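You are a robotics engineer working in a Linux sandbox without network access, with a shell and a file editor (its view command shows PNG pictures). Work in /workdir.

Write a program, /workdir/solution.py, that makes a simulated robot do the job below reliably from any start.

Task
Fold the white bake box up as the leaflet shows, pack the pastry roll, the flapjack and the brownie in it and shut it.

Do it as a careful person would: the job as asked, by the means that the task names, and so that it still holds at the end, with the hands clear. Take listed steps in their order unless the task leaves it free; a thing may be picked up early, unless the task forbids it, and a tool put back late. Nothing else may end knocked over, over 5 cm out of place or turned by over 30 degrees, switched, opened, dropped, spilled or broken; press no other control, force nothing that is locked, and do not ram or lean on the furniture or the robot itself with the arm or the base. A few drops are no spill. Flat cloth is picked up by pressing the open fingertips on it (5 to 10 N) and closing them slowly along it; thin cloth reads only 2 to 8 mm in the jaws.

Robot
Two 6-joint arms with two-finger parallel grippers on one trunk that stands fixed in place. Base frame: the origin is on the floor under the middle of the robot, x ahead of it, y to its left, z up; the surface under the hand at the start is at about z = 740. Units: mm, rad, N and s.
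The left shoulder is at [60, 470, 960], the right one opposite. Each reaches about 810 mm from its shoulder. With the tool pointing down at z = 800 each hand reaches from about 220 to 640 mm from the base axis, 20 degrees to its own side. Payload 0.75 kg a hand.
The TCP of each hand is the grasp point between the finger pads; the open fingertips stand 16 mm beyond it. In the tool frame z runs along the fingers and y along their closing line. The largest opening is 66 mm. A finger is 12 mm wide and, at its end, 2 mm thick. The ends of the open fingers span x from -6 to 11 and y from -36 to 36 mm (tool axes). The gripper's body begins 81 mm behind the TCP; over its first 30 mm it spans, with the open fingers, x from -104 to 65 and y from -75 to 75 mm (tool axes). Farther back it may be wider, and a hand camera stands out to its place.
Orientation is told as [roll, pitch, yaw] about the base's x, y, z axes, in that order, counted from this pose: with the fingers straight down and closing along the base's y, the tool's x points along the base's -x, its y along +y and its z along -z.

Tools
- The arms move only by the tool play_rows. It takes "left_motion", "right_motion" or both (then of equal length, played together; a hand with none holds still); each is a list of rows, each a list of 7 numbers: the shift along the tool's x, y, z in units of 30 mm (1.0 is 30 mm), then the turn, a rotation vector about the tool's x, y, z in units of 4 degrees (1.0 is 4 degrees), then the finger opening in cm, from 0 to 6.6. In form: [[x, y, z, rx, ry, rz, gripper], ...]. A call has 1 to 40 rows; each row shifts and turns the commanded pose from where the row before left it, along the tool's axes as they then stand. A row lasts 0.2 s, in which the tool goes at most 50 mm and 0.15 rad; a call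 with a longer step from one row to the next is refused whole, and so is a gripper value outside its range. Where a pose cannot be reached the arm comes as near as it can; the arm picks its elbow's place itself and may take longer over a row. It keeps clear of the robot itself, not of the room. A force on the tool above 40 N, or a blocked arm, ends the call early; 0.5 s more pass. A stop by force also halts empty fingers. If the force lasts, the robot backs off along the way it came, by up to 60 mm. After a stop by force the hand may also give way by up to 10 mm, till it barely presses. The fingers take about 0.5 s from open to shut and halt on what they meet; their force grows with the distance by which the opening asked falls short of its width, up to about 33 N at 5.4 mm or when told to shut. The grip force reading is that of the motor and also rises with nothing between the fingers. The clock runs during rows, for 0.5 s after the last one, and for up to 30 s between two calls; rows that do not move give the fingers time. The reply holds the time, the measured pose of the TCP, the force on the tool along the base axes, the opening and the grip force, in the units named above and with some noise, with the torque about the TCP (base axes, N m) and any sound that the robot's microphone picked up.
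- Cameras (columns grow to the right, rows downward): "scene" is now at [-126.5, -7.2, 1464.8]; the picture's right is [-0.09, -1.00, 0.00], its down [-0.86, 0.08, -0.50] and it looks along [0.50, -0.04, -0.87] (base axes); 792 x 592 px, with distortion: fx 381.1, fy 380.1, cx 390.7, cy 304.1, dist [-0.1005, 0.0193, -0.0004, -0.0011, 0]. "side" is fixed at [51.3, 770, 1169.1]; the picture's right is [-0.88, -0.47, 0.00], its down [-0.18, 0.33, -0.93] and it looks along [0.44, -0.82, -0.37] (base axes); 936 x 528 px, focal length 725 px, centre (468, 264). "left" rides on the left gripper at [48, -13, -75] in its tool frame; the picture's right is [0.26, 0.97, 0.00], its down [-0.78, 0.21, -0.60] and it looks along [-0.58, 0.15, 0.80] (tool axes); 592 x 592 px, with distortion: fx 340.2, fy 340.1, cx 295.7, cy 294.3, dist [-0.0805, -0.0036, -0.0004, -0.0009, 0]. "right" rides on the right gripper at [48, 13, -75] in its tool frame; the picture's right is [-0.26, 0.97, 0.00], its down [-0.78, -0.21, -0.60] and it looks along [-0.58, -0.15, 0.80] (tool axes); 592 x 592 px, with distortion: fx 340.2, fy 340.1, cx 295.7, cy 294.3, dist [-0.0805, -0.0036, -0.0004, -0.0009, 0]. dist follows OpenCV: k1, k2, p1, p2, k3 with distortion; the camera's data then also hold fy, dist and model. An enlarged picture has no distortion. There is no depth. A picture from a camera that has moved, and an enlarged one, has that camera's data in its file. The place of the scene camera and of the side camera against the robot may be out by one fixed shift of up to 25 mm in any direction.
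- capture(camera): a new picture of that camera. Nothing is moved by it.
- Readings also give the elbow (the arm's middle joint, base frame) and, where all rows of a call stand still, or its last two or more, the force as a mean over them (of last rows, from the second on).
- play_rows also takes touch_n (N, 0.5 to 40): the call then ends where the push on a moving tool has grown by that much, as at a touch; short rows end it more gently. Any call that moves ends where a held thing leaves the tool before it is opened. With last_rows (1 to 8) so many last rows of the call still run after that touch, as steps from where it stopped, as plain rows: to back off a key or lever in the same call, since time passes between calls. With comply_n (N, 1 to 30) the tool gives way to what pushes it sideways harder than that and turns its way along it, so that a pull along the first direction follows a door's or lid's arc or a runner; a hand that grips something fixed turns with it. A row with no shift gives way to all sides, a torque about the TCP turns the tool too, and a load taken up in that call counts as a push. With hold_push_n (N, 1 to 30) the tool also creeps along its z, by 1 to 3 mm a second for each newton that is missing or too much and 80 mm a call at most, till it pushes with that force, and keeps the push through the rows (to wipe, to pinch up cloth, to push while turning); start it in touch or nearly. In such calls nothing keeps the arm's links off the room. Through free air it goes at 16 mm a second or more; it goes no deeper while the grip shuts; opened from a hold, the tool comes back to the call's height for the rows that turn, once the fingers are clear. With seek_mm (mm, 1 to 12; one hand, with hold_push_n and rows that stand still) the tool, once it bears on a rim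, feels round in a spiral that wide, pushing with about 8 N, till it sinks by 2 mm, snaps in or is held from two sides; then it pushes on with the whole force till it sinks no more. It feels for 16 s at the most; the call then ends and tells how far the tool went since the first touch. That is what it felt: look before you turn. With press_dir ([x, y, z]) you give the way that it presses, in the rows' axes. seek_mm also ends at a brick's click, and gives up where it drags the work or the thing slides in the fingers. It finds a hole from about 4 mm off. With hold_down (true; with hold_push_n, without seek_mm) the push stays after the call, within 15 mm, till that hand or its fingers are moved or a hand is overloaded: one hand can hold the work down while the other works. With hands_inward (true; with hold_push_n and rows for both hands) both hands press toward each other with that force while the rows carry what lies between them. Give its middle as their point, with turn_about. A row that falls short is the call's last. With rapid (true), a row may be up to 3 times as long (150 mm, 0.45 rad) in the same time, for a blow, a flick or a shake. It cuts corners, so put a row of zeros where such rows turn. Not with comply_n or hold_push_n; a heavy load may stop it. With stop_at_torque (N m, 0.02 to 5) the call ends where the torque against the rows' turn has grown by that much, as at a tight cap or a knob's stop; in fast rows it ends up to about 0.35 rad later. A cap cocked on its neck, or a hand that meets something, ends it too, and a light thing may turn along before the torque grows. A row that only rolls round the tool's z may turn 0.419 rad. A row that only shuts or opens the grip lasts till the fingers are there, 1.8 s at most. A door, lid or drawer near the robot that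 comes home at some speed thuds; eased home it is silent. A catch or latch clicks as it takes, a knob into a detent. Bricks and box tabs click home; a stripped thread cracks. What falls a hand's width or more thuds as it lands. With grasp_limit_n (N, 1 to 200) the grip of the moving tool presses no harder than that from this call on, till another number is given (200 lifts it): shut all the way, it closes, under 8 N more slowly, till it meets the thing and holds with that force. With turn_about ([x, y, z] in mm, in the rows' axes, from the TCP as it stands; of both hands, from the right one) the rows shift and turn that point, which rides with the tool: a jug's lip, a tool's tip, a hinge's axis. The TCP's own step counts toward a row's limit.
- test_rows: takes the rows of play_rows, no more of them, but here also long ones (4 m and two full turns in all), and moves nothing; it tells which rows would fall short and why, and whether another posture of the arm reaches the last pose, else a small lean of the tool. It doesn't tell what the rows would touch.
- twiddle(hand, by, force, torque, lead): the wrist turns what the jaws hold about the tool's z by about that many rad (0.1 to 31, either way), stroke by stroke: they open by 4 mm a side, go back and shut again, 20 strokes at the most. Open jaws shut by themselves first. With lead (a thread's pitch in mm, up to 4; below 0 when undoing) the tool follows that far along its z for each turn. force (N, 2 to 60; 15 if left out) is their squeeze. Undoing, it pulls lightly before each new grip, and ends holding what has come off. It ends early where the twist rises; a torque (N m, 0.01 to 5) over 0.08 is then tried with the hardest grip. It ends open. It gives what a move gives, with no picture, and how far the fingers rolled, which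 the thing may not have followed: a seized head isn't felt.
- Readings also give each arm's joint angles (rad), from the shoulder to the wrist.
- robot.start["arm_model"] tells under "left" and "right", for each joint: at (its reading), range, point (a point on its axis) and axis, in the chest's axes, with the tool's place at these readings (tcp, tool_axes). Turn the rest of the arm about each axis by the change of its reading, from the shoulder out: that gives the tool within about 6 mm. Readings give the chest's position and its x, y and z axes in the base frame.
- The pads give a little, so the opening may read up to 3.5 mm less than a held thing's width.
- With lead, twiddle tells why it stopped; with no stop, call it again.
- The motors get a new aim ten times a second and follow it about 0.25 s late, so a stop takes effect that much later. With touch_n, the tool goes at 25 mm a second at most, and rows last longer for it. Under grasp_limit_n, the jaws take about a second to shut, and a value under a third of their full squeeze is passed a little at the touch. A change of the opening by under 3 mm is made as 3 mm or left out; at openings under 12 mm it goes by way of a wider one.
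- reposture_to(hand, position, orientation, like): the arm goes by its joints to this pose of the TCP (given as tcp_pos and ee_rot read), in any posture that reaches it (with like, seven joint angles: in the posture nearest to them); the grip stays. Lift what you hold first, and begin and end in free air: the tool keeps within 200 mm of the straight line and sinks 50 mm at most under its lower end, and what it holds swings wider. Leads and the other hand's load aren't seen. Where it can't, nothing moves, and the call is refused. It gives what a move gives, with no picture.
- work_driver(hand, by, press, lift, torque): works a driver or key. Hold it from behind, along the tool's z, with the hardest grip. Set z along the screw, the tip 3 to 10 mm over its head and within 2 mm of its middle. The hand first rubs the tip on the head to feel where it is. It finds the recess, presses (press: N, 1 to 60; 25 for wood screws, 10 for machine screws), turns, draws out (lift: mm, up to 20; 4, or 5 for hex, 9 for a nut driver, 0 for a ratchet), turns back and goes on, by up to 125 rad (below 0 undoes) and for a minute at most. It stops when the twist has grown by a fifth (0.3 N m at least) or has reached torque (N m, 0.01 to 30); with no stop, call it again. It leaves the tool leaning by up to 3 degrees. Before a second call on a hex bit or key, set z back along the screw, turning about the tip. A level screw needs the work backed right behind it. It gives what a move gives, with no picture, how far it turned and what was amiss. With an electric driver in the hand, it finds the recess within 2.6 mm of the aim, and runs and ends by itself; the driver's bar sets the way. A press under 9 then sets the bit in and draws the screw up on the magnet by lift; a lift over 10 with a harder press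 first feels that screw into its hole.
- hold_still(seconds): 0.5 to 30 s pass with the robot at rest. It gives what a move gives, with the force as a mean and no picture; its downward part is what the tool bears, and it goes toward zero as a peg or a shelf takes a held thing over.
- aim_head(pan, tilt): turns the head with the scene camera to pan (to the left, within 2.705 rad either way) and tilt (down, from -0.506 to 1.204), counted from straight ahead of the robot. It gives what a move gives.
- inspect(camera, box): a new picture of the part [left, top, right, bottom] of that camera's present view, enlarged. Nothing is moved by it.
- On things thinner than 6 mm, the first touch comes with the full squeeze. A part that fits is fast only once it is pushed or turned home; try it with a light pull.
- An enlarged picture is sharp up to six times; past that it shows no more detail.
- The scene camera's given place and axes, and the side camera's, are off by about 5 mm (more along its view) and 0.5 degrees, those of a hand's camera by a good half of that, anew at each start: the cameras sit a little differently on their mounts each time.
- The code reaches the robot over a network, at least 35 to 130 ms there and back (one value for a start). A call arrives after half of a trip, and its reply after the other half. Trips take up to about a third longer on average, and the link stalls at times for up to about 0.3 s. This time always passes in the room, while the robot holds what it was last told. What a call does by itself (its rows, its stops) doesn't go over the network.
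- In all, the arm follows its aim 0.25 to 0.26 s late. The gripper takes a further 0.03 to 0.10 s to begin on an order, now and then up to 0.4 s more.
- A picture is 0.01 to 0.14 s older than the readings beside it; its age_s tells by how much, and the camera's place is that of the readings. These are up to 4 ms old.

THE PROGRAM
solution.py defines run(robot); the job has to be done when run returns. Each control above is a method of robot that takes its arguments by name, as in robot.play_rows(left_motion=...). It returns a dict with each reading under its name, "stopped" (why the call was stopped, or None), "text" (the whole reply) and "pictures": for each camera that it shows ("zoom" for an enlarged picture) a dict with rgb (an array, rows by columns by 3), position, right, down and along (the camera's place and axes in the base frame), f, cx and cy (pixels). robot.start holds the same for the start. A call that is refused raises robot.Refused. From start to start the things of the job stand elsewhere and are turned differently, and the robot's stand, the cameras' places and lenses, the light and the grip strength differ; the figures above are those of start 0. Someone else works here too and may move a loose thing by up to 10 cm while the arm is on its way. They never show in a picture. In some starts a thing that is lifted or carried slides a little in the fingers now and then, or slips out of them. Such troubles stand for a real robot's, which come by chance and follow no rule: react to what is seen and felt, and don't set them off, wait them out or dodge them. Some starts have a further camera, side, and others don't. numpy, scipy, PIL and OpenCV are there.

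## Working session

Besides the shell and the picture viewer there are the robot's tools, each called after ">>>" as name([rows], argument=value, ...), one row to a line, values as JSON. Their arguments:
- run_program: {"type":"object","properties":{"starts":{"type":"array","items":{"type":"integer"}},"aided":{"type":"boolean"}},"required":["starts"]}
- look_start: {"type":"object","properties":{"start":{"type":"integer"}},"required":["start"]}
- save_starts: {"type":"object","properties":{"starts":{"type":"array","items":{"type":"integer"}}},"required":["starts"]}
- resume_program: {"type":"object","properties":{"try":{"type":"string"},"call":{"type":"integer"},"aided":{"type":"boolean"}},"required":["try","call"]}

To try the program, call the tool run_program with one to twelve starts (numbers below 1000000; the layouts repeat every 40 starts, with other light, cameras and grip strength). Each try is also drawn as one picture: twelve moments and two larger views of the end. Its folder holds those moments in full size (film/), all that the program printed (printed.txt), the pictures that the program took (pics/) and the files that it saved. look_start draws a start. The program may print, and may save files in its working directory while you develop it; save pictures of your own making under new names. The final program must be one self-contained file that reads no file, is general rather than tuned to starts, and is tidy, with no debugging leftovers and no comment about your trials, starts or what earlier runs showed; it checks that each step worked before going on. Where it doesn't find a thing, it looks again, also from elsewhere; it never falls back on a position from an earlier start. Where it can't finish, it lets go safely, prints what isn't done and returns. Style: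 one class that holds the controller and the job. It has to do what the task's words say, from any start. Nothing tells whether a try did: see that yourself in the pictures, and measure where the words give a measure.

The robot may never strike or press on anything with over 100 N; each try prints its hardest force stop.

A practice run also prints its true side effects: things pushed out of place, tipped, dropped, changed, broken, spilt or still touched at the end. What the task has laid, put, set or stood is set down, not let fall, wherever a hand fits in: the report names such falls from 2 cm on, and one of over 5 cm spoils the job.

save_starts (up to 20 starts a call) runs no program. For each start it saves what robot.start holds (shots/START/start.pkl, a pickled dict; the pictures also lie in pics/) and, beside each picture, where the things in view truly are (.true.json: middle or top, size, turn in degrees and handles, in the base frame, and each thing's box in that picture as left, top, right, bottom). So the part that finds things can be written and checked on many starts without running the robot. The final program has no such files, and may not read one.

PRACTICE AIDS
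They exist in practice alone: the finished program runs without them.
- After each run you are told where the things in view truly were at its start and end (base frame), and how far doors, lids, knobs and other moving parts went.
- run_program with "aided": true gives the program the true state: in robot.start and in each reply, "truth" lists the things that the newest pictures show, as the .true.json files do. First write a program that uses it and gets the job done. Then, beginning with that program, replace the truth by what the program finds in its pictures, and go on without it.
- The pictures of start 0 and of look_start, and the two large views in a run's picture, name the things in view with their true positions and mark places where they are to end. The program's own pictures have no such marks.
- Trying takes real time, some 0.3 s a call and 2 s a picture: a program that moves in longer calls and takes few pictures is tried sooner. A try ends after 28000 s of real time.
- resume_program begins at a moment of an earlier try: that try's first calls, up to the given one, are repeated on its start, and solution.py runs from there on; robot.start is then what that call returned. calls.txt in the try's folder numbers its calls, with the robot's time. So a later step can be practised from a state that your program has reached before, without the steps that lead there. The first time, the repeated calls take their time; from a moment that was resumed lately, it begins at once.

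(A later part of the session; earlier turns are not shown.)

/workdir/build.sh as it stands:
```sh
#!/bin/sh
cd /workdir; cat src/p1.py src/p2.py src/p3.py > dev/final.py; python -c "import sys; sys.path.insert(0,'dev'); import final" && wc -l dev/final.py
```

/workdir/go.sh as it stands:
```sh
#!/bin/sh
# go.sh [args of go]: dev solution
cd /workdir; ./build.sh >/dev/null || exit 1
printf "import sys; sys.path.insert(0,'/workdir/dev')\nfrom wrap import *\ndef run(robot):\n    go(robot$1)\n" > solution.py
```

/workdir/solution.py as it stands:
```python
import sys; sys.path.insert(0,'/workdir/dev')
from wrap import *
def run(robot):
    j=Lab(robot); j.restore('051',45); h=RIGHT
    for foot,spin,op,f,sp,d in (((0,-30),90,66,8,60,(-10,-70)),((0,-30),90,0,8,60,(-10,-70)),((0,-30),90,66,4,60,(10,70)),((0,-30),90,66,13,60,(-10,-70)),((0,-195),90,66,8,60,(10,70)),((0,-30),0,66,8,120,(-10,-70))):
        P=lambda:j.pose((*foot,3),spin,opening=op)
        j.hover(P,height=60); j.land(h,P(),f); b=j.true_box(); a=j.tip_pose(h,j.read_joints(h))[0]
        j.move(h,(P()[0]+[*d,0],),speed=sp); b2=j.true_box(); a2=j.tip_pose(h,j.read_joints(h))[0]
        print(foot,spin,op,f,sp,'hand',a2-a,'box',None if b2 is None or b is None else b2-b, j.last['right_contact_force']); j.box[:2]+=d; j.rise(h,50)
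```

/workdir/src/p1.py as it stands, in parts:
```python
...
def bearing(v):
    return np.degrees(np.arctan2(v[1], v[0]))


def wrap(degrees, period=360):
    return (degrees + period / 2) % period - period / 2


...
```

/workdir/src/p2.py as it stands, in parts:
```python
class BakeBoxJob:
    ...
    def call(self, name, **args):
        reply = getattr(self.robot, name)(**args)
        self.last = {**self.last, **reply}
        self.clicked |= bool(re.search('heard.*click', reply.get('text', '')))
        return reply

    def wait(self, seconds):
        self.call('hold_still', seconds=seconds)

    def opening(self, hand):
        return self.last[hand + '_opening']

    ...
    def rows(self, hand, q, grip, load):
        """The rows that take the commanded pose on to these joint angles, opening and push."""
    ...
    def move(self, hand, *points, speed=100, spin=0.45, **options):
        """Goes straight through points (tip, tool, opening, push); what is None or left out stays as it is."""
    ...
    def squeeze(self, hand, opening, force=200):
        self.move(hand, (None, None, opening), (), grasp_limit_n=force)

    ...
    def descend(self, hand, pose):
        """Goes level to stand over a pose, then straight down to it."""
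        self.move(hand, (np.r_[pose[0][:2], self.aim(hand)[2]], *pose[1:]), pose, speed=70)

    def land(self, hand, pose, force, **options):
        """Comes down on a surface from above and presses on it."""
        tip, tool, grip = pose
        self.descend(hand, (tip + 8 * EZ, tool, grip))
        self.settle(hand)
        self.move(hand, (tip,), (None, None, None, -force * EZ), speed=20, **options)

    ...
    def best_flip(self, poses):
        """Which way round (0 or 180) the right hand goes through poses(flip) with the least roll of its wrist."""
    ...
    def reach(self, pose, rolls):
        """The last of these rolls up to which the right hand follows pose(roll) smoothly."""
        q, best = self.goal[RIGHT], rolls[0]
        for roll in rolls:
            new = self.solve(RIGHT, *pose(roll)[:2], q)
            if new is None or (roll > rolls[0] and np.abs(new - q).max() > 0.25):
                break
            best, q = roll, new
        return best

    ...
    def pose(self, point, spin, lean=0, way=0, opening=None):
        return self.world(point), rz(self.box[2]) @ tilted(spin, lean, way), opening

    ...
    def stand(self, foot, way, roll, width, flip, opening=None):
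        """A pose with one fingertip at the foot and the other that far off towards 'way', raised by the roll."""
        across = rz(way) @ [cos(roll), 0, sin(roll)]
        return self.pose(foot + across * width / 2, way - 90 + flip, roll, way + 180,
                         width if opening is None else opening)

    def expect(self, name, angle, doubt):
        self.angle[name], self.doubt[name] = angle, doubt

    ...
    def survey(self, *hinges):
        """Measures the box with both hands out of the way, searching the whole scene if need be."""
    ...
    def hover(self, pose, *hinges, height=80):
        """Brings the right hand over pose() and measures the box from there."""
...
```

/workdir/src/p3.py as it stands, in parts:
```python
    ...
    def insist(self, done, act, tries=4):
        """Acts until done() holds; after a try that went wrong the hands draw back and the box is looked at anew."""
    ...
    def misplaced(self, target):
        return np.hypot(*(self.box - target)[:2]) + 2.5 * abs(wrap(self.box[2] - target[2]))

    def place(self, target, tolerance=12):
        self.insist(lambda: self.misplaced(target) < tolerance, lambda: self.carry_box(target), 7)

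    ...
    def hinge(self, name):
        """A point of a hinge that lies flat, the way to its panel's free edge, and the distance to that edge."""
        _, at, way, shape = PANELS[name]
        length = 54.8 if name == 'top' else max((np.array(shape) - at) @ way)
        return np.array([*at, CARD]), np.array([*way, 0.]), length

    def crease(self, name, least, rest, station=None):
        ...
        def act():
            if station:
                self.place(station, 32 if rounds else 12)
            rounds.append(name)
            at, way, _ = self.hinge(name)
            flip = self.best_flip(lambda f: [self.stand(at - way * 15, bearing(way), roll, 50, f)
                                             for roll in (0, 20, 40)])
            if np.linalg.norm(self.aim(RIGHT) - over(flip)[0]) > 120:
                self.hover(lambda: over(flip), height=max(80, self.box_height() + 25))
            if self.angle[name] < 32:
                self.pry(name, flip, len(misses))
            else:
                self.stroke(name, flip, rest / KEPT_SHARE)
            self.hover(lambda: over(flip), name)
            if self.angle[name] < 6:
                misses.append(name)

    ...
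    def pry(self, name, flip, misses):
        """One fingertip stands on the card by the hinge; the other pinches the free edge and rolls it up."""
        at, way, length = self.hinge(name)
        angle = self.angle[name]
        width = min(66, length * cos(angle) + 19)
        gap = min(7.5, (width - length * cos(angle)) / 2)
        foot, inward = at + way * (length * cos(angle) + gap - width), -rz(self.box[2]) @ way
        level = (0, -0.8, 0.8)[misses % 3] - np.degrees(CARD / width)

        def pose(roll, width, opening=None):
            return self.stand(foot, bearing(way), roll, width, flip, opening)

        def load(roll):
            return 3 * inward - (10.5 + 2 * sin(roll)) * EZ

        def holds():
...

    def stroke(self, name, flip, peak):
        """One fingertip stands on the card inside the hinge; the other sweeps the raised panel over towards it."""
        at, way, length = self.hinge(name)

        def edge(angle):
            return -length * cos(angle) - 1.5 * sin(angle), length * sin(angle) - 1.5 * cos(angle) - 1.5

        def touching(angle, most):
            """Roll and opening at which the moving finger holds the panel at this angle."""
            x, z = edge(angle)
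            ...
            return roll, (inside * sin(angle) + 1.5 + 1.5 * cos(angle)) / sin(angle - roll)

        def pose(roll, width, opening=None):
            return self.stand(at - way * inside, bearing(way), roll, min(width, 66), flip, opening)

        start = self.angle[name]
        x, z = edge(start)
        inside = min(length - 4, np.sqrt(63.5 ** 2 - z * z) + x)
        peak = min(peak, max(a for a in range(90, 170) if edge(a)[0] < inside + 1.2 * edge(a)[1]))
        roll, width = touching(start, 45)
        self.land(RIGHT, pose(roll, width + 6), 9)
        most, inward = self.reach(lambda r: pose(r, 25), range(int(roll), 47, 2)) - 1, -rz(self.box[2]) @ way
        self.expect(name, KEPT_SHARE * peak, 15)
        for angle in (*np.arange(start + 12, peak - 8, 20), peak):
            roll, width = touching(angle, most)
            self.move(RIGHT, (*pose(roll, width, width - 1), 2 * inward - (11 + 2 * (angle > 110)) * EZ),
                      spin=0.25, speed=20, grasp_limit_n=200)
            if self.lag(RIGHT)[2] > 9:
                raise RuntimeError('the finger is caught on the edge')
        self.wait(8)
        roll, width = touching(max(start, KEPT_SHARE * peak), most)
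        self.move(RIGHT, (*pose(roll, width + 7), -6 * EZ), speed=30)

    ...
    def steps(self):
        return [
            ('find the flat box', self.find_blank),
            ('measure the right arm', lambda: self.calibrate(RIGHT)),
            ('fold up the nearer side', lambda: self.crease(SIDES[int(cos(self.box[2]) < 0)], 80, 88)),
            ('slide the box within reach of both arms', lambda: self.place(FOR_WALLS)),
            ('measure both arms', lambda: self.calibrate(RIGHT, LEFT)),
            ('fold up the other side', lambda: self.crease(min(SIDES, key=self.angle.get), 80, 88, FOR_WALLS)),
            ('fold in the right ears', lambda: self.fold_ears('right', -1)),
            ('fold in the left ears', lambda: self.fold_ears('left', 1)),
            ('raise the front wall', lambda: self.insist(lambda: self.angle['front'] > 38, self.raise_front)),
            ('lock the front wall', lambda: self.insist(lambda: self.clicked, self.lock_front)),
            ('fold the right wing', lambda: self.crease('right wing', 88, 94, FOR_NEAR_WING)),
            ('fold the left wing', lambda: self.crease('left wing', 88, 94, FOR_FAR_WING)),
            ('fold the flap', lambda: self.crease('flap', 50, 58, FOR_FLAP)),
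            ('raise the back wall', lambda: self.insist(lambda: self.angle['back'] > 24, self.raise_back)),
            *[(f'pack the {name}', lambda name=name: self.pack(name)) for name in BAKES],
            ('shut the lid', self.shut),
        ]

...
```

>>> resume_program(try="051_start7", call=45, aided=true)

```text
start 7: the program crashed; ended at 194 s after 55 calls; force stops 1, the hardest at 40 N; side effects: bake box lid is still touched; picture: runs/054_start7/film.png
truly, at the start (base frame, mm): white bake box middle [437.0, -79.0, 741.0], turned 153.0 degrees; pastry roll middle [352.0, 209.0, 758.0], turned 114.0 degrees; white bake box inside top [436.0, -80.0, 743.0], turned 153.0 degrees; flapjack middle [422.0, 235.0, 755.0], turned 105.0 degrees; brownie middle [495.0, 262.0, 756.0], turned 118.0 degrees; white bake box right side middle [333.0, -26.0, 741.0], turned to 0.0 degrees (shut 90.0, open 0.0); white bake box right back ear middle [288.0, -114.0, 741.0], turned to 0.0 degrees (shut 90.0, open 0.0); white bake box back wall middle [392.0, -168.0, 741.0], turned to -0.0 degrees (shut 90.0, open 0.0); baking sheet middle [422.0, 235.0, 744.0], turned 110.0 degrees; white bake box right front ear middle [378.0, 63.0, 741.0], turned to -0.0 degrees (shut 90.0, open 0.0); white bake box right lid wing middle [252.0, -206.0, 741.0], turned to 0.0 degrees (shut 90.0, open 0.0); white bake box front wall middle [482.0, 10.0, 741.0], turned to -0.0 degrees (shut 90.0, open 0.0); white bake box lid middle [349.0, -252.0, 741.0], turned to 0.0 degrees (shut 90.0, open 0.0); white bake box wall top middle [495.0, 36.0, 741.0], turned to -0.0 degrees (shut 90.0, open 0.0); white bake box left side middle [541.0, -132.0, 741.0], turned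 to 0.0 degrees (shut 90.0, open 0.0); white bake box left back ear middle [496.0, -220.0, 741.0], turned to 0.0 degrees (shut 90.0, open 0.0)
truly, at the end (base frame, mm): white bake box middle [425.0, -156.0, 742.0], turned 150.0 degrees; pastry roll middle [352.0, 209.0, 758.0], turned 114.0 degrees; white bake box inside top [425.0, -157.0, 743.0], turned 150.0 degrees; flapjack middle [422.0, 235.0, 755.0], turned 105.0 degrees; brownie middle [495.0, 262.0, 756.0], turned 118.0 degrees; white bake box lid middle [328.0, -324.0, 741.0], turned to 0.1 degrees (shut 90.0, open 0.0); white bake box back wall middle [376.0, -242.0, 742.0], turned to -0.1 degrees (shut 90.0, open 0.0); white bake box lid flap middle [283.0, -402.0, 742.0], turned to 0.4 degrees (shut 90.0, open 0.0); white bake box right lid wing middle [235.0, -274.0, 742.0], turned to 0.6 degrees (shut 90.0, open 0.0); white bake box left lid wing middle [419.0, -380.0, 742.0], turned to 0.2 degrees (shut 90.0, open 0.0); white bake box right back ear middle [274.0, -183.0, 742.0], turned to 0.3 degrees (shut 90.0, open 0.0); white bake box left back ear middle [477.0, -300.0, 742.0], turned to 0.3 degrees (shut 90.0, open 0.0); white bake box right side middle [324.0, -97.0, 742.0], turned to 0.4 degrees (shut 90.0, open 0.0); white bake box left side middle [527.0, -214.0, 742.0], turned to 0.3 degrees (shut 90.0, open 0.0); white bake box front wall middle [475.0, -69.0, 742.0], turned to 0.0 degrees (shut 90.0, open 0.0); white bake box right front ear middle [374.0, -11.0, 742.0], turned to 0.3 degrees (shut 90.0, open 0.0)
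truly, parts that move: white bake box right side turns from 90 (shut) to 0 (open) degrees: 0 at the start, 0 to 0.4 on the way, 0.4 at the end; white bake box right back ear turns from 90 (shut) to 0 (open) degrees: 0 at the start, 0 to 0.3 on the way, 0.3 at the end; white bake box back wall turns from 90 (shut) to 0 (open) degrees: -0 at the start, -0.1 to 0.1 on the way, -0.1 at the end; white bake box right front ear turns from 90 (shut) to 0 (open) degrees: -0 at the start, -0 to 0.3 on the way, 0.3 at the end; white bake box right lid wing turns from 90 (shut) to 0 (open) degrees: 0 at the start, 0 to 0.6 on the way, 0.6 at the end; white bake box front wall turns from 90 (shut) to 0 (open) degrees: -0 at the start, -0 to 0.1 on the way, 0 at the end; white bake box lid turns from 90 (shut) to 0 (open) degrees: 0 at the start, 0 to 0.1 on the way, 0.1 at the end; white bake box wall top turns from 90 (shut) to 0 (open) degrees: -0 at the start, -0 to -0 on the way, -0 at the end
(0, -30) 90 66 8 60 hand [-14. -67.   0.] box [-11. -60.  -1.] [10.6, 13.2, 2.7]
(0, -30) 90 0 8 60 hand [-16. -67.   0.] box [-13. -58.  -0.] [11.0, 11.2, 1.5]
(0, -30) 90 66 4 60 hand [13. 66.  1.] box [12. 64. -1.] [-9.9, -12.9, 10.8]
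(0, -30) 90 66 13 60 hand [-15. -67.   0.] box [-12. -61.   0.] [9.3, 11.8, 6.2]
Traceback (most recent call last):
  File "solution.py", line 8, in run
    j.move(h,(P()[0]+[*d,0],),speed=sp); b2=j.true_box(); a2=j.tip_pose(h,j.read_joints(h))[0]
    ~~~~~~^^^^^^^^^^^^^^^^^^^^^^^^^^^^^
  File "/workdir/dev/final.py", line 691, in move
    self.play(hand, steps, **options)
    ~~~~~~~~~^^^^^^^^^^^^^^^^^^^^^^^^
  File "/workdir/dev/wrap.py", line 53, in play
    try: super().play(hand,steps,**o)
         ~~~~~~~~~~~~^^^^^^^^^^^^^^^^
  File "/workdir/dev/final.py", line 658, in play
    raise RuntimeError(stopped)
RuntimeError: stopped in row 6 (right hand): the force on the tool passed its limit at 40 N (the readings are from after the stop); the commanded pose is now the measured one
```

```bash
cd /workdir; python - <<'EOF'
s=open('src/p3.py').read()
s=s.replace('''    def place(self, target, tolerance=12):
''','''    def draw_near(self):
        """Presses the fingertips on the flat blank and draws it, without turning it, to where it is easy to reach."""
        def target():
            return np.array([400 + max(0, -0.8 * wrap(self.box[2], 180)), FOR_WALLS[1], self.box[2]])

        def act():
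            flip = self.best_flip(lambda f: [self.pose((0, -30, CARD), 90 + f)])
            self.hover(lambda: self.pose((0, -30, CARD), 90 + flip, opening=66), height=60)
            self.land(RIGHT, self.pose((0, -30, CARD), 90 + flip, opening=66), 5)
            self.box = target()
            self.move(RIGHT, self.pose((0, -30, CARD), 90 + flip), speed=60)
            self.survey()

        self.insist(lambda: self.misplaced(target()) < 30, act)

    def place(self, target, tolerance=12):
''')
s=s.replace('''            ('fold up the nearer side',''','''            ('draw the box near', self.draw_near),
            ('fold up the nearer side',''').replace("'slide the box within reach of both arms'","'turn the box square'")
s=s.replace("level = (0, -0.8, 0.8)[misses % 3]","level = (0.7, 1.5, -0.1, 2.3, -0.9)[misses % 5]")
old=s[s.index("        peak = min(peak, max(a for a in range(90, 170)"):s.index("        self.expect(name, KEPT_SHARE * peak, 15)")]
s=s.replace(old,'''        roll, width = touching(start, 45)
        self.land(RIGHT, pose(roll, width + 6), 9)
        most, inward = self.reach(lambda r: pose(r, 25), range(int(roll), 47, 2)) - 1, -rz(self.box[2]) @ way
        peak = min(peak, max(a for a in range(90, 170) if edge(a)[0] < inside + edge(a)[1] * np.tan(np.radians(most + 5))))
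''')
open('src/p3.py','w').write(s)
s=open('src/p2.py').read()
s=s.replace('''                row = re.search(r'row (\\d+)', stopped)
                done = max(1, owners[min(int(row.group(1)), len(owners)) - 1]) if row else done
            steps = steps[done:]
''','''                row = re.search(r'row (\\d+)', stopped)
                done = owners[min(int(row.group(1)), len(owners)) - 1] + 1 if row else done
                self.call('play_rows', **{hand + '_motion': self.rows(hand, *steps[done - 1])})
            steps = steps[done:]
''')
s=s.replace('''            if new is None or (roll > rolls[0] and np.abs(new - q).max() > 0.25):
''','''            if new is None or new[1] > 1.05 or (roll > rolls[0] and np.abs(new - q).max() > 0.25):
''')
open('src/p2.py','w').write(s)
EOF
./go.sh ",until=8"
```

```text
(no output)
```

>>> run_program(starts=[7], aided=true)

```text
start 7: the program ran to its end; ended at 596 s after 282 calls; force stops 5, the hardest at 40 N; side effects: bake box is still touched; picture: runs/055_start7/film.png
truly, at the start (base frame, mm): white bake box middle [437.0, -79.0, 741.0], turned 153.0 degrees; pastry roll middle [352.0, 209.0, 758.0], turned 114.0 degrees; white bake box inside top [436.0, -80.0, 743.0], turned 153.0 degrees; flapjack middle [422.0, 235.0, 755.0], turned 105.0 degrees; brownie middle [495.0, 262.0, 756.0], turned 118.0 degrees; white bake box right side middle [333.0, -26.0, 741.0], turned to 0.0 degrees (shut 90.0, open 0.0); white bake box right back ear middle [288.0, -114.0, 741.0], turned to 0.0 degrees (shut 90.0, open 0.0); white bake box back wall middle [392.0, -168.0, 741.0], turned to -0.0 degrees (shut 90.0, open 0.0); baking sheet middle [422.0, 235.0, 744.0], turned 110.0 degrees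; white bake box right front ear middle [378.0, 63.0, 741.0], turned to -0.0 degrees (shut 90.0, open 0.0); white bake box right lid wing middle [252.0, -206.0, 741.0], turned to 0.0 degrees (shut 90.0, open 0.0); white bake box front wall middle [482.0, 10.0, 741.0], turned to -0.0 degrees (shut 90.0, open 0.0); white bake box lid middle [349.0, -252.0, 741.0], turned to 0.0 degrees (shut 90.0, open 0.0); white bake box wall top middle [495.0, 36.0, 741.0], turned to -0.0 degrees (shut 90.0, open 0.0); white bake box left side middle [541.0, -132.0, 741.0], turned to 0.0 degrees (shut 90.0, open 0.0); white bake box left back ear middle [496.0, -220.0, 741.0], turned to 0.0 degrees (shut 90.0, open 0.0)
truly, at the end (base frame, mm): white bake box middle [307.0, -630.0, 1032.0], turned 92.0 degrees; pastry roll middle [352.0, 209.0, 758.0], turned 114.0 degrees; white bake box inside top [305.0, -629.0, 1032.0], turned 92.0 degrees; flapjack middle [422.0, 235.0, 755.0], turned 105.0 degrees; brownie middle [495.0, 262.0, 756.0], turned 118.0 degrees; white bake box right side middle [305.0, -568.0, 938.0], turned to 38.4 degrees (shut 90.0, open 0.0); white bake box right front ear middle [405.0, -567.0, 936.0], turned to -0.0 degrees (shut 90.0, open 0.0); white bake box right back ear middle [205.0, -569.0, 939.0], turned to 0.2 degrees (shut 90.0, open 0.0); white bake box front wall middle [406.0, -629.0, 1030.0], turned to 0.2 degrees (shut 90.0, open 0.0); white bake box back wall middle [207.0, -632.0, 1033.0], turned to -1.8 degrees (shut 90.0, open 0.0); white bake box wall top middle [435.0, -629.0, 1030.0], turned to 0.1 degrees (shut 90.0, open 0.0); white bake box inner wall middle [464.0, -629.0, 1030.0], turned to 0.1 degrees (shut 90.0, open 0.0);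 white bake box right lid wing middle [108.0, -592.0, 936.0], turned to 0.2 degrees (shut 90.0, open 0.0); white bake box left side middle [308.0, -680.0, 1138.0], turned to 0.8 degrees (shut 90.0, open 0.0); white bake box lid middle [112.0, -637.0, 1032.0], turned to -1.3 degrees (shut 90.0, open 0.0); white bake box left front ear middle [408.0, -679.0, 1136.0], turned to 0.2 degrees (shut 90.0, open 0.0)
truly, parts that move: white bake box right side turns from 90 (shut) to 0 (open) degrees: 0 at the start, 0 to 68.9 on the way, 38.4 at the end; white bake box right back ear turns from 90 (shut) to 0 (open) degrees: 0 at the start, 0 to 0.3 on the way, 0.2 at the end; white bake box back wall turns from 90 (shut) to 0 (open) degrees: -0 at the start, -2.3 to 0.2 on the way, -1.8 at the end; white bake box right front ear turns from 90 (shut) to 0 (open) degrees: -0 at the start, -0 to -0 on the way, -0 at the end; white bake box right lid wing turns from 90 (shut) to 0 (open) degrees: 0 at the start, 0 to 0.2 on the way, 0.2 at the end; white bake box front wall turns from 90 (shut) to 0 (open) degrees: -0 at the start, -0 to 0.5 on the way, 0.2 at the end; white bake box lid turns from 90 (shut) to 0 (open) degrees: 0 at the start, -1.4 to 0 on the way, -1.3 at the end; white bake box wall top turns from 90 (shut) to 0 (open) degrees: -0 at the start, -0 to 0.1 on the way, 0.1 at the end
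[124] trying again, as stopped in row 2 (right hand): the force on the tool passed its limit at 40 N (the readings are from after the stop); the commanded pose is now the measured one
[164] trying again, as stopped in row 2 (right hand): the force on the tool passed its limit at 40 N (the readings are from after the stop); the commanded pose is now the measured one
[189] trying again, as stopped in row 2 (right hand): the force on the tool passed its limit at 40 N (the readings are from after the stop); the commanded pose is now the measured one
[210] trying again, as stopped in row 2 (right hand): the force on the tool passed its limit at 40 N (the readings are from after the stop); the commanded pose is now the measured one
[235] trying again, as stopped in row 2 (right hand): the force on the tool passed its limit at 40 N (the readings are from after the stop); the commanded pose is now the measured one
[268] trying again, as the box is not to be made out
[278] stopped, as the box is not to be made out; not done: fold up the nearer side, turn the box square, measure both arms, fold up the other side, fold in the right ears, fold in the left ears
ended at step 3 call 282 time 596.1
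```

```bash
cd /workdir; ./lg 055 45
```

```text
[49] look 1/1: box 437,-79,-27 err 0,-14,-0.2
[49] calib s258 r152 r136 r122 r88 r112 r109 fingers [56]
[49] right off [0.1, 0.2, -0.0, -1.0, 1.2, 2.2] cam [0.5, 0.7, -3.4]
[49] scene -5,14,-10: box 437,-79,-27 err -5,-0,-0.2
[49] = end: box 437,-79,-27 err -5,-0,-0.2
[49] === 2 draw the box near t=118
[49] * try (draw_near)
[54] look r 1/1: box 437,-79,-27 err -5,-1,-0.3
[62] look .99/.99: box 434,-205,-31 err -5,0,-0.1
[62] * try (draw_near)
[66] look r .98/.98: box 434,-205,-31 err -6,-1,-0.3
[77] look 1/1: box 432,-227,-31 err -5,0,0.1
[77] = end: box 432,-227,-31 err -5,0,0.1
[77] === 3 fold up the nearer side t=191
[77] * try (crease)
[81] look r .95/.95: box 432,-227,-31 err -5,-1,0.1
[97] look RS r .96/.95/.95: box 437,-229,-31 err -5,-1,-0.2
[97] * try (crease)
[115] look RS r .89/.89/.89: box 445,-234,-32 err -5,-1,-0.1
[115] * try (crease)
[123] STOP stopped in row 2 (right hand): the force on the tool passed its limit at 40 N (the readings are from after the stop); the commanded pose is now the measured one
[124] TROUBLE stopped in row 2 (right hand): the force on the tool passed its limit at 40 N (the readings are from after the stop); the commanded pose is now the measured one
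[133] look RS .68/.68/.68/.68/.68/.93: box 452,-240,-32 err -5,-0,-0.0
[133] * try (crease)
[137] look r .92/.92: box 452,-240,-32 err -5,-1,-0.1
[154] look RS r .67/.67/.67/.35/.67/.92: box 457,-241,-32 err -5,-1,-0.1
[154] * try (crease)
[163] STOP stopped in row 2 (right hand): the force on the tool passed its limit at 40 N (the readings are from after the stop); the commanded pose is now the measured one
[164] TROUBLE stopped in row 2 (right hand): the force on the tool passed its limit at 40 N (the readings are from after the stop); the commanded pose is now the measured one
[173] look RS .68/.68/.68/.68/.68/.94: box 467,-247,-32 err -5,0,-0.2
[173] * try (crease)
[177] look r .92/.92: box 467,-247,-32 err -5,-0,-0.2
[184] STOP stopped in row 6 (right hand): the held thing left the tool; the commanded pose is now the measured one
[188] STOP stopped in row 2 (right hand): the force on the tool passed its limit at 40 N (the readings are from after the stop); the commanded pose is now the measured one
[189] TROUBLE stopped in row 2 (right hand): the force on the tool passed its limit at 40 N (the readings are from after the stop); the commanded pose is now the measured one
[198] look RS .68/.68/.68/.68/.68/.94: box 477,-252,-32 err -5,0,-0.2
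[198] * try (crease)
[202] look r .91/.92: box 477,-252,-32 err -5,-0,-0.2
[209] STOP stopped in row 2 (right hand): the force on the tool passed its limit at 40 N (the readings are from after the stop); the commanded pose is now the measured one
[210] TROUBLE stopped in row 2 (right hand): the force on the tool passed its limit at 40 N (the readings are from after the stop); the commanded pose is now the measured one
[219] look RS .68/.68/.68/.37/.68/.93: box 486,-256,-31 err -5,-0,-0.4
[219] * try (crease)
[223] look r .91/.91: box 486,-256,-31 err -6,-0,-0.4
[231] STOP stopped in row 3 (right hand): the held thing left the tool; the commanded pose is now the measured one
[234] STOP stopped in row 2 (right hand): the force on the tool passed its limit at 40 N (the readings are from after the stop); the commanded pose is now the measured one
[235] TROUBLE stopped in row 2 (right hand): the force on the tool passed its limit at 40 N (the readings are from after the stop); the commanded pose is now the measured one
[245] look RS .68/.68/.68/.68/.68/.93: box 498,-260,-32 err -6,-0,0.0
[245] * try (crease)
[249] look r .91/.92: box 498,-260,-32 err -6,-1,0.1
[264] look FAILED RS r .22/.15/.14/.12: box 459,-235,-31 err 33,-26,-0.7 TILT64 RS38(88)
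[268] look FAILED RS .00/.38/.04/.29: box 307,-630,-88 err 185,369,56.5 TILT65 RS38(88)
[268] TROUBLE the box is not to be made out
[273] look FAILED RS .00/.38/.04/.31: box 307,-630,-88 err 185,369,56.4 TILT65 RS38(88)
[275] look FAILED RS .34/.30/.34/.25: box 307,-630,-88 err 439,563,103.7 TILT65 RS38(88)
[277] look FAILED RS .34/.34/.31/.25: box 307,-630,-88 err 438,562,102.1 TILT65 RS38(88)
```

```bash
cd /workdir; ./lg 055 81 125 v; ./lg 055 249 264 v; awk '$1>=116 && $1<=124' runs/055*/trace.txt
```

```text
[81] look r .95/.95: box 432,-227,-31 err -5,-1,0.1
[82] ~descend<land: box 432,-227,-31 err -5,-1,0.1 | r -116,-0,10 lag 0,-0,-1 w66 g0
[86] ~land<pry: box 432,-227,-31 err -5,-1,0.0 | r -116,-0,2 lag 0,-2,-1 w66 g0
[87] ~pry<act: box 432,-227,-31 err -5,-1,0.0 | r -113,-0,2 lag 1,-2,-1 w56 g7
[88] ~pry<act: box 432,-227,-31 err -5,-1,0.0 RS10 | r -111,0,6 lag 0,-2,-1 w56 g6
[89] ~pry<act: box 432,-227,-31 err -5,-1,0.0 RS25 | r -109,-0,12 lag -1,-2,-1 w55 g7
[91] ~pry<act: box 433,-227,-31 err -6,-1,0.1 RS12 | r -111,-0,8 lag -2,-2,-0 w52 g2
[92] ~squeeze<pry: box 437,-229,-31 err -10,2,0.3 RS11 | r -111,-0,8 lag -3,-1,1 w65 g0
[93] ~pry<act: box 437,-229,-31 err -11,2,0.3 | r -117,-0,3 lag 1,0,0 w66 g0
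[94] ~rise<travel: box 437,-229,-31 err -11,2,0.3 | r -117,-0,80 lag -1,-0,-0 w66 g0
[95] ~swing<travel<hover: box 437,-229,-31 err -11,2,0.3 | r -116,-0,80 lag -1,-1,0 w66 g0
[97] look RS r .96/.95/.95: box 437,-229,-31 err -5,-1,-0.2
[97] * try (crease)
[98] ~descend<land: box 437,-229,-31 err -5,-1,-0.2 | r -116,0,10 lag -1,-1,0 w66 g0
[102] ~land<pry: box 437,-229,-31 err -5,-1,-0.2 | r -116,0,2 lag 1,-1,-1 w66 g0
[103] ~pry<act: box 437,-229,-31 err -5,-1,-0.2 | r -112,0,2 lag 2,-1,-1 w57 g7
[104] ~pry<act: box 437,-229,-31 err -5,-1,-0.2 RS21 | r -111,-0,6 lag 2,-1,-1 w57 g6
[105] ~pry<act: box 437,-229,-31 err -5,-1,-0.2 RS39 | r -108,-0,13 lag 1,-1,-1 w55 g5
[106] ~pry<act: box 437,-229,-31 err -5,-1,-0.1 RS55 | r -104,0,19 lag 0,-1,-1 w52 g5
[107] ~pry<act: box 437,-229,-31 err -5,-1,-0.1 RS69 | r -99,0,22 lag -2,-1,0 w49 g6
[109] ~pry<act: box 440,-231,-31 err -8,1,0.1 RS39 | r -105,0,13 lag -4,-0,0 w47 g4
[110] ~squeeze<pry: box 446,-233,-32 err -14,3,0.7 RS38 | r -105,0,13 lag -4,1,3 w64 g0
[111] ~pry<act: box 445,-234,-32 err -13,3,0.5 | r -116,-0,3 lag 1,1,0 w66 g0
[112] ~rise<travel: box 445,-234,-32 err -13,3,0.5 | r -116,-0,80 lag 2,1,-1 w66 g0
[113] ~swing<travel<hover: box 445,-234,-32 err -13,3,0.5 | r -116,0,80 lag 1,2,0 w66 g0
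[115] look RS r .89/.89/.89: box 445,-234,-32 err -5,-1,-0.1
[115] * try (crease)
[116] ~descend<land: box 445,-234,-32 err -5,-1,-0.1 | r -108,-0,19 lag 0,1,2 w66 g0
[120] ~land<stroke: box 445,-234,-32 err -5,-1,-0.1 | r -108,-0,11 lag -0,0,-1 w65 g0
[121] ~stroke<act: box 444,-233,-31 err -4,-1,-0.6 RS44 | r -103,-0,14 lag -1,0,-1 w58 g4
[122] ~stroke<act: box 444,-233,-31 err -4,-1,-0.6 RS64 | r -97,0,20 lag -1,0,-0 w54 g3
[123] STOP stopped in row 2 (right hand): the force on the tool passed its limit at 40 N (the readings are from after the stop); the commanded pose is now the measured one
[124] ~stroke<act: box 451,-240,-32 err -11,6,0.1 RS55 | r -100,-2,18 lag 0,0,0 w46 g5
[124] TROUBLE stopped in row 2 (right hand): the force on the tool passed its limit at 40 N (the readings are from after the stop); the commanded pose is now the measured one
[249] look r .91/.92: box 498,-260,-32 err -6,-1,0.1
[250] ~descend<land: box 498,-260,-32 err -6,-1,0.1 | r -107,-0,19 lag -0,-0,1 w66 g0
[252] ~land<stroke: box 498,-260,-32 err -6,-1,0.1 | r -107,0,11 lag -1,-1,-1 w65 g0
[253] ~stroke<act: box 497,-260,-32 err -5,-1,-0.1 RS44 | r -102,-0,15 lag -2,-1,-1 w58 g0
[254] ~stroke<act: box 504,-264,-31 err -12,3,-0.9 RS38 | r -96,-0,20 lag -5,-1,-1 w50 g0
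[255] ~stroke<act: box 504,-263,-31 err -12,2,-0.8 | r -91,-0,19 lag -5,-1,-2 w41 g0
[256] ~stroke<act: box 502,-263,-31 err -10,2,-0.9 | r -86,-0,13 lag -7,-2,-3 w25 g0
[257] ~stroke<act: box 501,-263,-31 err -9,2,-0.9 | r -80,0,8 lag -7,-2,-2 w8 g0
[258] ~stroke<act: box 502,-262,-30 err -10,1,-1.7 | r -78,0,6 lag -8,-1,-1 w7 g0
[260] ~stroke<act: box 508,-266,-32 err -16,5,-0.1 | r -94,0,22 lag -1,0,-1 w52 g0
[261] ~rise<travel: box 507,-264,-31 err -15,3,-0.8 TILT4 ba-2 | r -94,0,80 lag -2,1,-0 w53 g1
[263] ~swing<travel<hover: box 460,-235,-31 err 32,-26,-1.0 TILT64 | r -117,-0,80 lag -1,-0,1 w66 g0
[264] look FAILED RS r .22/.15/.14/.12: box 459,-235,-31 err 33,-26,-0.7 TILT64 RS38(88)
116 play r 8 q [0.675, 0.568, 1.769, 0.306, 0.88, -0.566] sent-q [-2, -1, 1, 3, -6, -4] F 3,3,5 T [-0.27, 0.29, 0.12]
117 play r 2 q [0.675, 0.575, 1.769, 0.309, 0.873, -0.568] sent-q [2, -6, 1, 1, -2, -2] F 3,2,4 T [-0.14, 0.34, 0.07]
118 play r 2 q [0.677, 0.577, 1.77, 0.3, 0.872, -0.566] sent-q [1, -7, 0, 3, -1, -4] F -2,-2,3 T [0.06, 0.07, -0.03]
119 play r 2 q [0.677, 0.571, 1.773, 0.3, 0.869, -0.566] sent-q [0, -40, -3, 2, 2, -4] F 10,6,-7 T [-0.14, 0.25, 0.06]
120 play r 6 q [0.679, 0.592, 1.774, 0.308, 0.85, -0.578] sent-q [-1, 23, 8, -2, 1, 0] F 5,4,19 T [-0.42, 0.0, 0.06]
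121 play r 4 q [0.602, 0.638, 1.708, 0.441, 0.977, -0.729] sent-q [-12, 29, -6, -5, 5, -3] F -13,-5,21 T [-0.25, -0.54, 0.01]
122 play r 6 q [0.49, 0.753, 1.577, 0.616, 1.224, -0.895] sent-q [-10, 27, -9, -16, -4, 2] F -12,-2,22 T [-0.26, -0.39, -0.08]
123 play r 3 q [0.488, 0.763, 1.572, 0.62, 1.236, -0.895] sent-q [-48, 82, -73, 27, 81, -40] F 3,2,2 T [-0.22, -0.34, -0.06]
124 repo r 0 q [0.488, 0.763, 1.573, 0.621, 1.236, -0.895] sent-q [-48, 82, -74, 27, 81, -40] F -1,-2,8 T [-0.04, -0.3, -0.04]
```

```bash
cd /workdir; python - <<'EOF'
s=open('src/p3.py').read()
s=s.replace('''            else:
                self.stroke(name, flip, rest / KEPT_SHARE)
''','''            elif self.angle[name] < 66 or name in SIDES:
                self.bend(name, flip, rest / KEPT_SHARE)
            else:
                self.stroke(name, flip, rest / KEPT_SHARE)
''')
s=s.replace('''    def stroke(self, name, flip, peak):
''','''    def bend(self, name, flip, peak):
        """Grips a raised panel by its faces, close to the hinge, and bends it on."""
        at, way, length = self.hinge(name)

        def pose(roll, opening=None):
            return self.stand(at + 13 * (cos(roll) * EZ - sin(roll) * way), bearing(way), roll, 0, flip, opening)

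        roll, width = np.clip(self.angle[name] - 60, -22, 0), min(60, length * cos(self.angle[name]) + 16)
        outer = at + way * (length * cos(self.angle[name]) + 9) + 2 * EZ
        self.descend(RIGHT, self.stand(outer - (way * cos(roll) + EZ * sin(roll)) * width, bearing(way), roll, width,
                                       flip))
        self.doubt[name] = 30
        self.move(RIGHT, pose(roll, 0), (), (), speed=25, grasp_limit_n=15)
        if self.opening(RIGHT) < 0.9 or self.opening(RIGHT) > 12:
            raise RuntimeError('the panel is not between the fingers')
        self.move(RIGHT, pose(0))
        most = self.reach(pose, range(0, int(min(peak - 89, 55)), 2))
        self.move(RIGHT, *[pose(roll) for roll in np.linspace(0, most, 5)[1:]], spin=0.35)
        self.wait(8)
        self.expect(name, KEPT_SHARE * (90 + most), 10)
        self.move(RIGHT, pose(most / 2), pose(0))
        self.squeeze(RIGHT, 20 + length * cos(self.angle[name]))

    def stroke(self, name, flip, peak):
''')
s=s.replace("roll, width = touching(start, 45)","roll, width = touching(start, min(38, start - 52))")
s=s.replace("range(int(roll), 47, 2)) - 1","range(int(roll), 40, 2)) - 1")
s=s.replace("            roll, width = touching(angle, most)\n","            roll, width = touching(angle, min(most, angle - 52))\n")
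s=s.replace("80, 88)","74, 88)").replace("80, 88, FOR_WALLS","74, 88, FOR_WALLS")
open('src/p3.py','w').write(s)
EOF
grep -n "74, 88" src/p3.py; ./go.sh ",('055',115),until=8"
```

```text
530:            ('fold up the nearer side', lambda: self.crease(SIDES[int(cos(self.box[2]) < 0)], 74, 88)),
533:            ('fold up the other side', lambda: self.crease(min(SIDES, key=self.angle.get), 74, 88, FOR_WALLS)),
```

>>> resume_program(try="055_start7", call=115, aided=true)

```text
start 7: the program ran to its end; ended at 1254 s after 424 calls; force stops 0; side effects: none; picture: runs/056_start7/film.png
truly, at the start (base frame, mm): white bake box middle [437.0, -79.0, 741.0], turned 153.0 degrees; pastry roll middle [352.0, 209.0, 758.0], turned 114.0 degrees; white bake box inside top [436.0, -80.0, 743.0], turned 153.0 degrees; flapjack middle [422.0, 235.0, 755.0], turned 105.0 degrees; brownie middle [495.0, 262.0, 756.0], turned 118.0 degrees; white bake box right side middle [333.0, -26.0, 741.0], turned to 0.0 degrees (shut 90.0, open 0.0); white bake box right back ear middle [288.0, -114.0, 741.0], turned to 0.0 degrees (shut 90.0, open 0.0); white bake box back wall middle [392.0, -168.0, 741.0], turned to -0.0 degrees (shut 90.0, open 0.0); baking sheet middle [422.0, 235.0, 744.0], turned 110.0 degrees; white bake box right front ear middle [378.0, 63.0, 741.0], turned to -0.0 degrees (shut 90.0, open 0.0); white bake box right lid wing middle [252.0, -206.0, 741.0], turned to 0.0 degrees (shut 90.0, open 0.0); white bake box front wall middle [482.0, 10.0, 741.0], turned to -0.0 degrees (shut 90.0, open 0.0); white bake box lid middle [349.0, -252.0, 741.0], turned to 0.0 degrees (shut 90.0, open 0.0); white bake box wall top middle [495.0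, 36.0, 741.0], turned to -0.0 degrees (shut 90.0, open 0.0); white bake box left side middle [541.0, -132.0, 741.0], turned to 0.0 degrees (shut 90.0, open 0.0); white bake box left back ear middle [496.0, -220.0, 741.0], turned to 0.0 degrees (shut 90.0, open 0.0)
truly, at the end (base frame, mm): white bake box middle [363.0, -239.0, 742.0], turned -179.0 degrees; pastry roll middle [352.0, 209.0, 758.0], turned 114.0 degrees; white bake box inside top [363.0, -241.0, 743.0], turned -179.0 degrees; flapjack middle [422.0, 235.0, 755.0], turned 105.0 degrees; brownie middle [495.0, 262.0, 756.0], turned 118.0 degrees; white bake box lid flap middle [370.0, -523.0, 742.0], turned to 0.4 degrees (shut 90.0, open 0.0); white bake box right lid wing middle [262.0, -439.0, 742.0], turned to 0.7 degrees (shut 90.0, open 0.0); white bake box lid middle [368.0, -433.0, 741.0], turned to 0.0 degrees (shut 90.0, open 0.0); white bake box right back ear middle [270.0, -341.0, 767.0], turned to -0.9 degrees (shut 90.0, open 0.0); white bake box left lid wing middle [474.0, -434.0, 742.0], turned to 0.3 degrees (shut 90.0, open 0.0); white bake box back wall middle [366.0, -339.0, 742.0], turned to -0.0 degrees (shut 90.0, open 0.0); orange t-shirt middle [584.0, 554.0, 775.0], its own corners (two of the hem, then the upper outer ends) [[644.0, 578.0, 741.0], [593.0, 531.0, 741.0], [478.0, 565.0, 741.0], [560.0, 593.0, 741.0]], the middle of its top edge [568.0, 575.0, 817.0], 17% lying open; white bake box left back ear middle [478.0, -336.0, 756.0], turned to -0.4 degrees (shut 90.0, open 0.0); baking sheet middle [422.0, 235.0, 744.0], turned 110.0 degrees; white bake box right side middle [268.0, -241.0, 767.0], turned to 81.5 degrees (shut 90.0, open 0.0); lens cloth middle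 [537.0, -776.0, 756.0], its own corners [[509.0, -702.0, 741.0], [517.0, -783.0, 741.0], [601.0, -892.0, 741.0], [479.0, -802.0, 741.0]], 24% lying open
truly, parts that move: white bake box right side turns from 90 (shut) to 0 (open) degrees: 0 at the start, 0 to 138.5 on the way, 81.5 at the end; white bake box right back ear turns from 90 (shut) to 0 (open) degrees: 0 at the start, -5.7 to 0.3 on the way, -0.9 at the end; white bake box back wall turns from 90 (shut) to 0 (open) degrees: -0 at the start, -0.4 to 0.2 on the way, -0 at the end; white bake box right front ear turns from 90 (shut) to 0 (open) degrees: -0 at the start, -5.5 to -0 on the way, -0.9 at the end; white bake box right lid wing turns from 90 (shut) to 0 (open) degrees: 0 at the start, 0 to 0.7 on the way, 0.7 at the end; white bake box front wall turns from 90 (shut) to 0 (open) degrees: -0 at the start, -2.5 to 0.5 on the way, 0 at the end; white bake box lid turns from 90 (shut) to 0 (open) degrees: 0 at the start, -0.1 to 0.2 on the way, 0 at the end; white bake box wall top turns from 90 (shut) to 0 (open) degrees: -0 at the start, -0.5 to -0 on the way, -0 at the end
[117] trying again, as the panel is not between the fingers
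[132] trying again, as the panel is not between the fingers
[310] trying again, as the panel is not between the fingers
[339] trying again, as the panel is not between the fingers
[368] trying again, as the panel is not between the fingers
[397] trying again, as the panel is not between the fingers
[426] trying again, as the panel is not between the fingers
[455] trying again, as the panel is not between the fingers
[496] trying again, as the panel is not between the fingers
[525] trying again, as the panel is not between the fingers
[535] stopped, as 12 tries did not do it; not done: fold up the other side, fold in the right ears, fold in the left ears
ended at step 6 call 539 time 1254.3
```

```bash
cd /workdir; ./lg 056 45
```

```text
[115] === 3 fold up the nearer side t=257
[115] * try (crease)
[117] TROUBLE the panel is not between the fingers
[126] look RS .94/.94/.94: box 465,-249,-33 err -5,0,-0.2
[126] * try (crease)
[130] look r .92/.92: box 466,-249,-33 err -5,-1,-0.3
[132] TROUBLE the panel is not between the fingers
[141] look RS .94/.94/.94: box 477,-266,-31 err -5,0,0.1
[141] * try (crease)
[145] look r .92/.92: box 477,-266,-31 err -6,-0,-0.0
[156] look RS r .83/.83/.83: box 475,-266,-31 err -6,-1,0.0
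[156] = end: box 475,-266,-31 err -6,-1,0.0 RS82 RFE-1 RBE-1
[156] === 4 turn the box square t=360
[156] * try (place)
[160] look r .78/.78: box 475,-266,-31 err -6,-1,-0.1
[169] look .73/.73: box 392,-235,-1 err -5,0,-0.1
[169] = end: box 392,-235,-1 err -5,0,-0.1 RS82 RFE-1 RBE-1
[169] === 5 measure both arms t=383
[239] look .73/.73: box 392,-235,-1 err -5,0,-0.1
[239] calib s212 r152 r108 r99 r103 r135 r86 l110 l158 l193 l108 l89 l124 fingers [56, 56]
[239] right off [0.5, 0.3, -0.2, -0.7, 1.5, 2.4] cam [0.7, 0.8, -3.4]
[239] left off [1.6, 0.2, 0.5, -4.5, 0.5, 0.3] cam [1.6, -2.9, -3.5]
[239] scene -5,19,-9: box 392,-235,-1 err -8,3,-0.1
[239] = end: box 392,-235,-1 err -8,3,-0.1 RS82 RFE-1 RBE-1
[239] === 6 fold up the other side t=557
[239] * try (crease)
[243] look r .73/.74: box 392,-235,-1 err -8,3,-0.1
[257] look LS r .73/.73/.73: box 385,-235,-1 err -8,2,-0.1
[257] * try (crease)
[270] <> right hand out of reach, approached as far as the arm can: row 1 (row 1: the arm can't take that pose from this posture; short by 0.0 mm and 0.052 rad)
[276] look LS r .71/.70/.70: box 371,-234,-2 err -8,3,0.1
[276] * try (crease)
[290] look LS r .70/.70/.33/.70/.69/.69: box 369,-234,-2 err -9,3,-0.1
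[290] * try (crease)
[290] * try (place)
[295] look r .70/.69/.34/.70/.70: box 369,-234,-2 err -9,2,-0.1
[304] look .70/.72: box 388,-238,-0 err -8,2,-0.4
[308] look r .71/.71: box 388,-238,-0 err -8,3,-0.3
[310] TROUBLE the panel is not between the fingers
[320] look LS .37/.69/.69/.42/.69/.70: box 359,-239,1 err -8,2,-0.2 LS34(19)
[320] * try (crease)
[320] * try (place)
[324] look r .71/.71: box 359,-239,1 err -9,2,-0.3 LS34(21)
[333] look .72/.71: box 390,-238,-0 err -9,2,-0.1
[337] look r .70/.70/.70/.70/.70: box 390,-238,0 err -9,2,-0.2
[339] TROUBLE the panel is not between the fingers
[349] look LS .37/.70/.70/.40/.70/.70: box 358,-239,2 err -8,2,-0.3 LS34(19)
[349] * try (crease)
[349] * try (place)
[353] look r .71/.71: box 358,-239,2 err -9,2,-0.4 LS34(23)
[362] look .71/.71: box 387,-238,-0 err -8,2,-0.3
[366] look r .71/.71: box 387,-238,-0 err -9,3,-0.2
[368] TROUBLE the panel is not between the fingers
[378] look LS .37/.69/.69/.41/.70/.70: box 359,-239,1 err -9,3,0.1 LS34(19)
[378] * try (crease)
[378] * try (place)
[382] look r .69/.69/.30/.69/.70: box 359,-239,1 err -9,2,0.0 LS34(22)
[391] look .72/.71: box 389,-239,-0 err -8,2,-0.2
[395] look r .71/.71: box 389,-239,-0 err -8,3,-0.3
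[397] TROUBLE the panel is not between the fingers
[407] look LS .37/.69/.69/.41/.69/.70: box 360,-238,1 err -8,2,0.0 LS34(19)
[407] * try (crease)
[407] * try (place)
[411] look r .72/.72: box 360,-238,1 err -9,2,0.1 LS34(22)
[420] look .71/.70: box 388,-240,-0 err -8,3,-0.1
[424] look r .70/.71: box 388,-240,0 err -8,3,-0.3
[426] TROUBLE the panel is not between the fingers
[436] look LS .37/.69/.69/.40/.69/.70: box 363,-240,2 err -8,3,-0.2 LS34(19)
[436] * try (crease)
[436] * try (place)
[440] look r .69/.69/.32/.69/.70: box 363,-240,2 err -9,2,-0.3 LS34(22)
[449] look .71/.71: box 389,-237,0 err -8,2,-0.2
[453] look r .70/.70: box 389,-237,0 err -8,2,-0.2
[455] TROUBLE the panel is not between the fingers
[465] look LS .37/.69/.69/.40/.69/.69: box 362,-237,2 err -8,2,-0.4 LS34(19)
[465] * try (crease)
[465] * try (place)
[469] look r .69/.70/.32/.69/.70: box 362,-237,2 err -9,2,-0.3 LS34(22)
[478] look .71/.71: box 390,-240,0 err -8,2,-0.5
[482] look r .71/.71: box 390,-240,-0 err -8,3,-0.5
[494] look LS r .71/.71/.70: box 392,-240,-0 err -8,3,-0.6
[494] * try (crease)
[496] TROUBLE the panel is not between the fingers
[506] look LS .37/.69/.69/.41/.69/.71: box 364,-240,1 err -9,2,-0.0 LS34(19)
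[506] * try (crease)
[506] * try (place)
[510] look r .69/.69/.30/.69/.69: box 364,-240,1 err -9,2,-0.1 LS34(22)
[519] look .71/.71: box 392,-239,0 err -8,2,-0.0
[523] look r .71/.70: box 392,-239,0 err -8,3,-0.1
[525] TROUBLE the panel is not between the fingers
[535] look LS .37/.69/.69/.41/.69/.70: box 363,-239,1 err -9,2,0.1 LS34(19)
```

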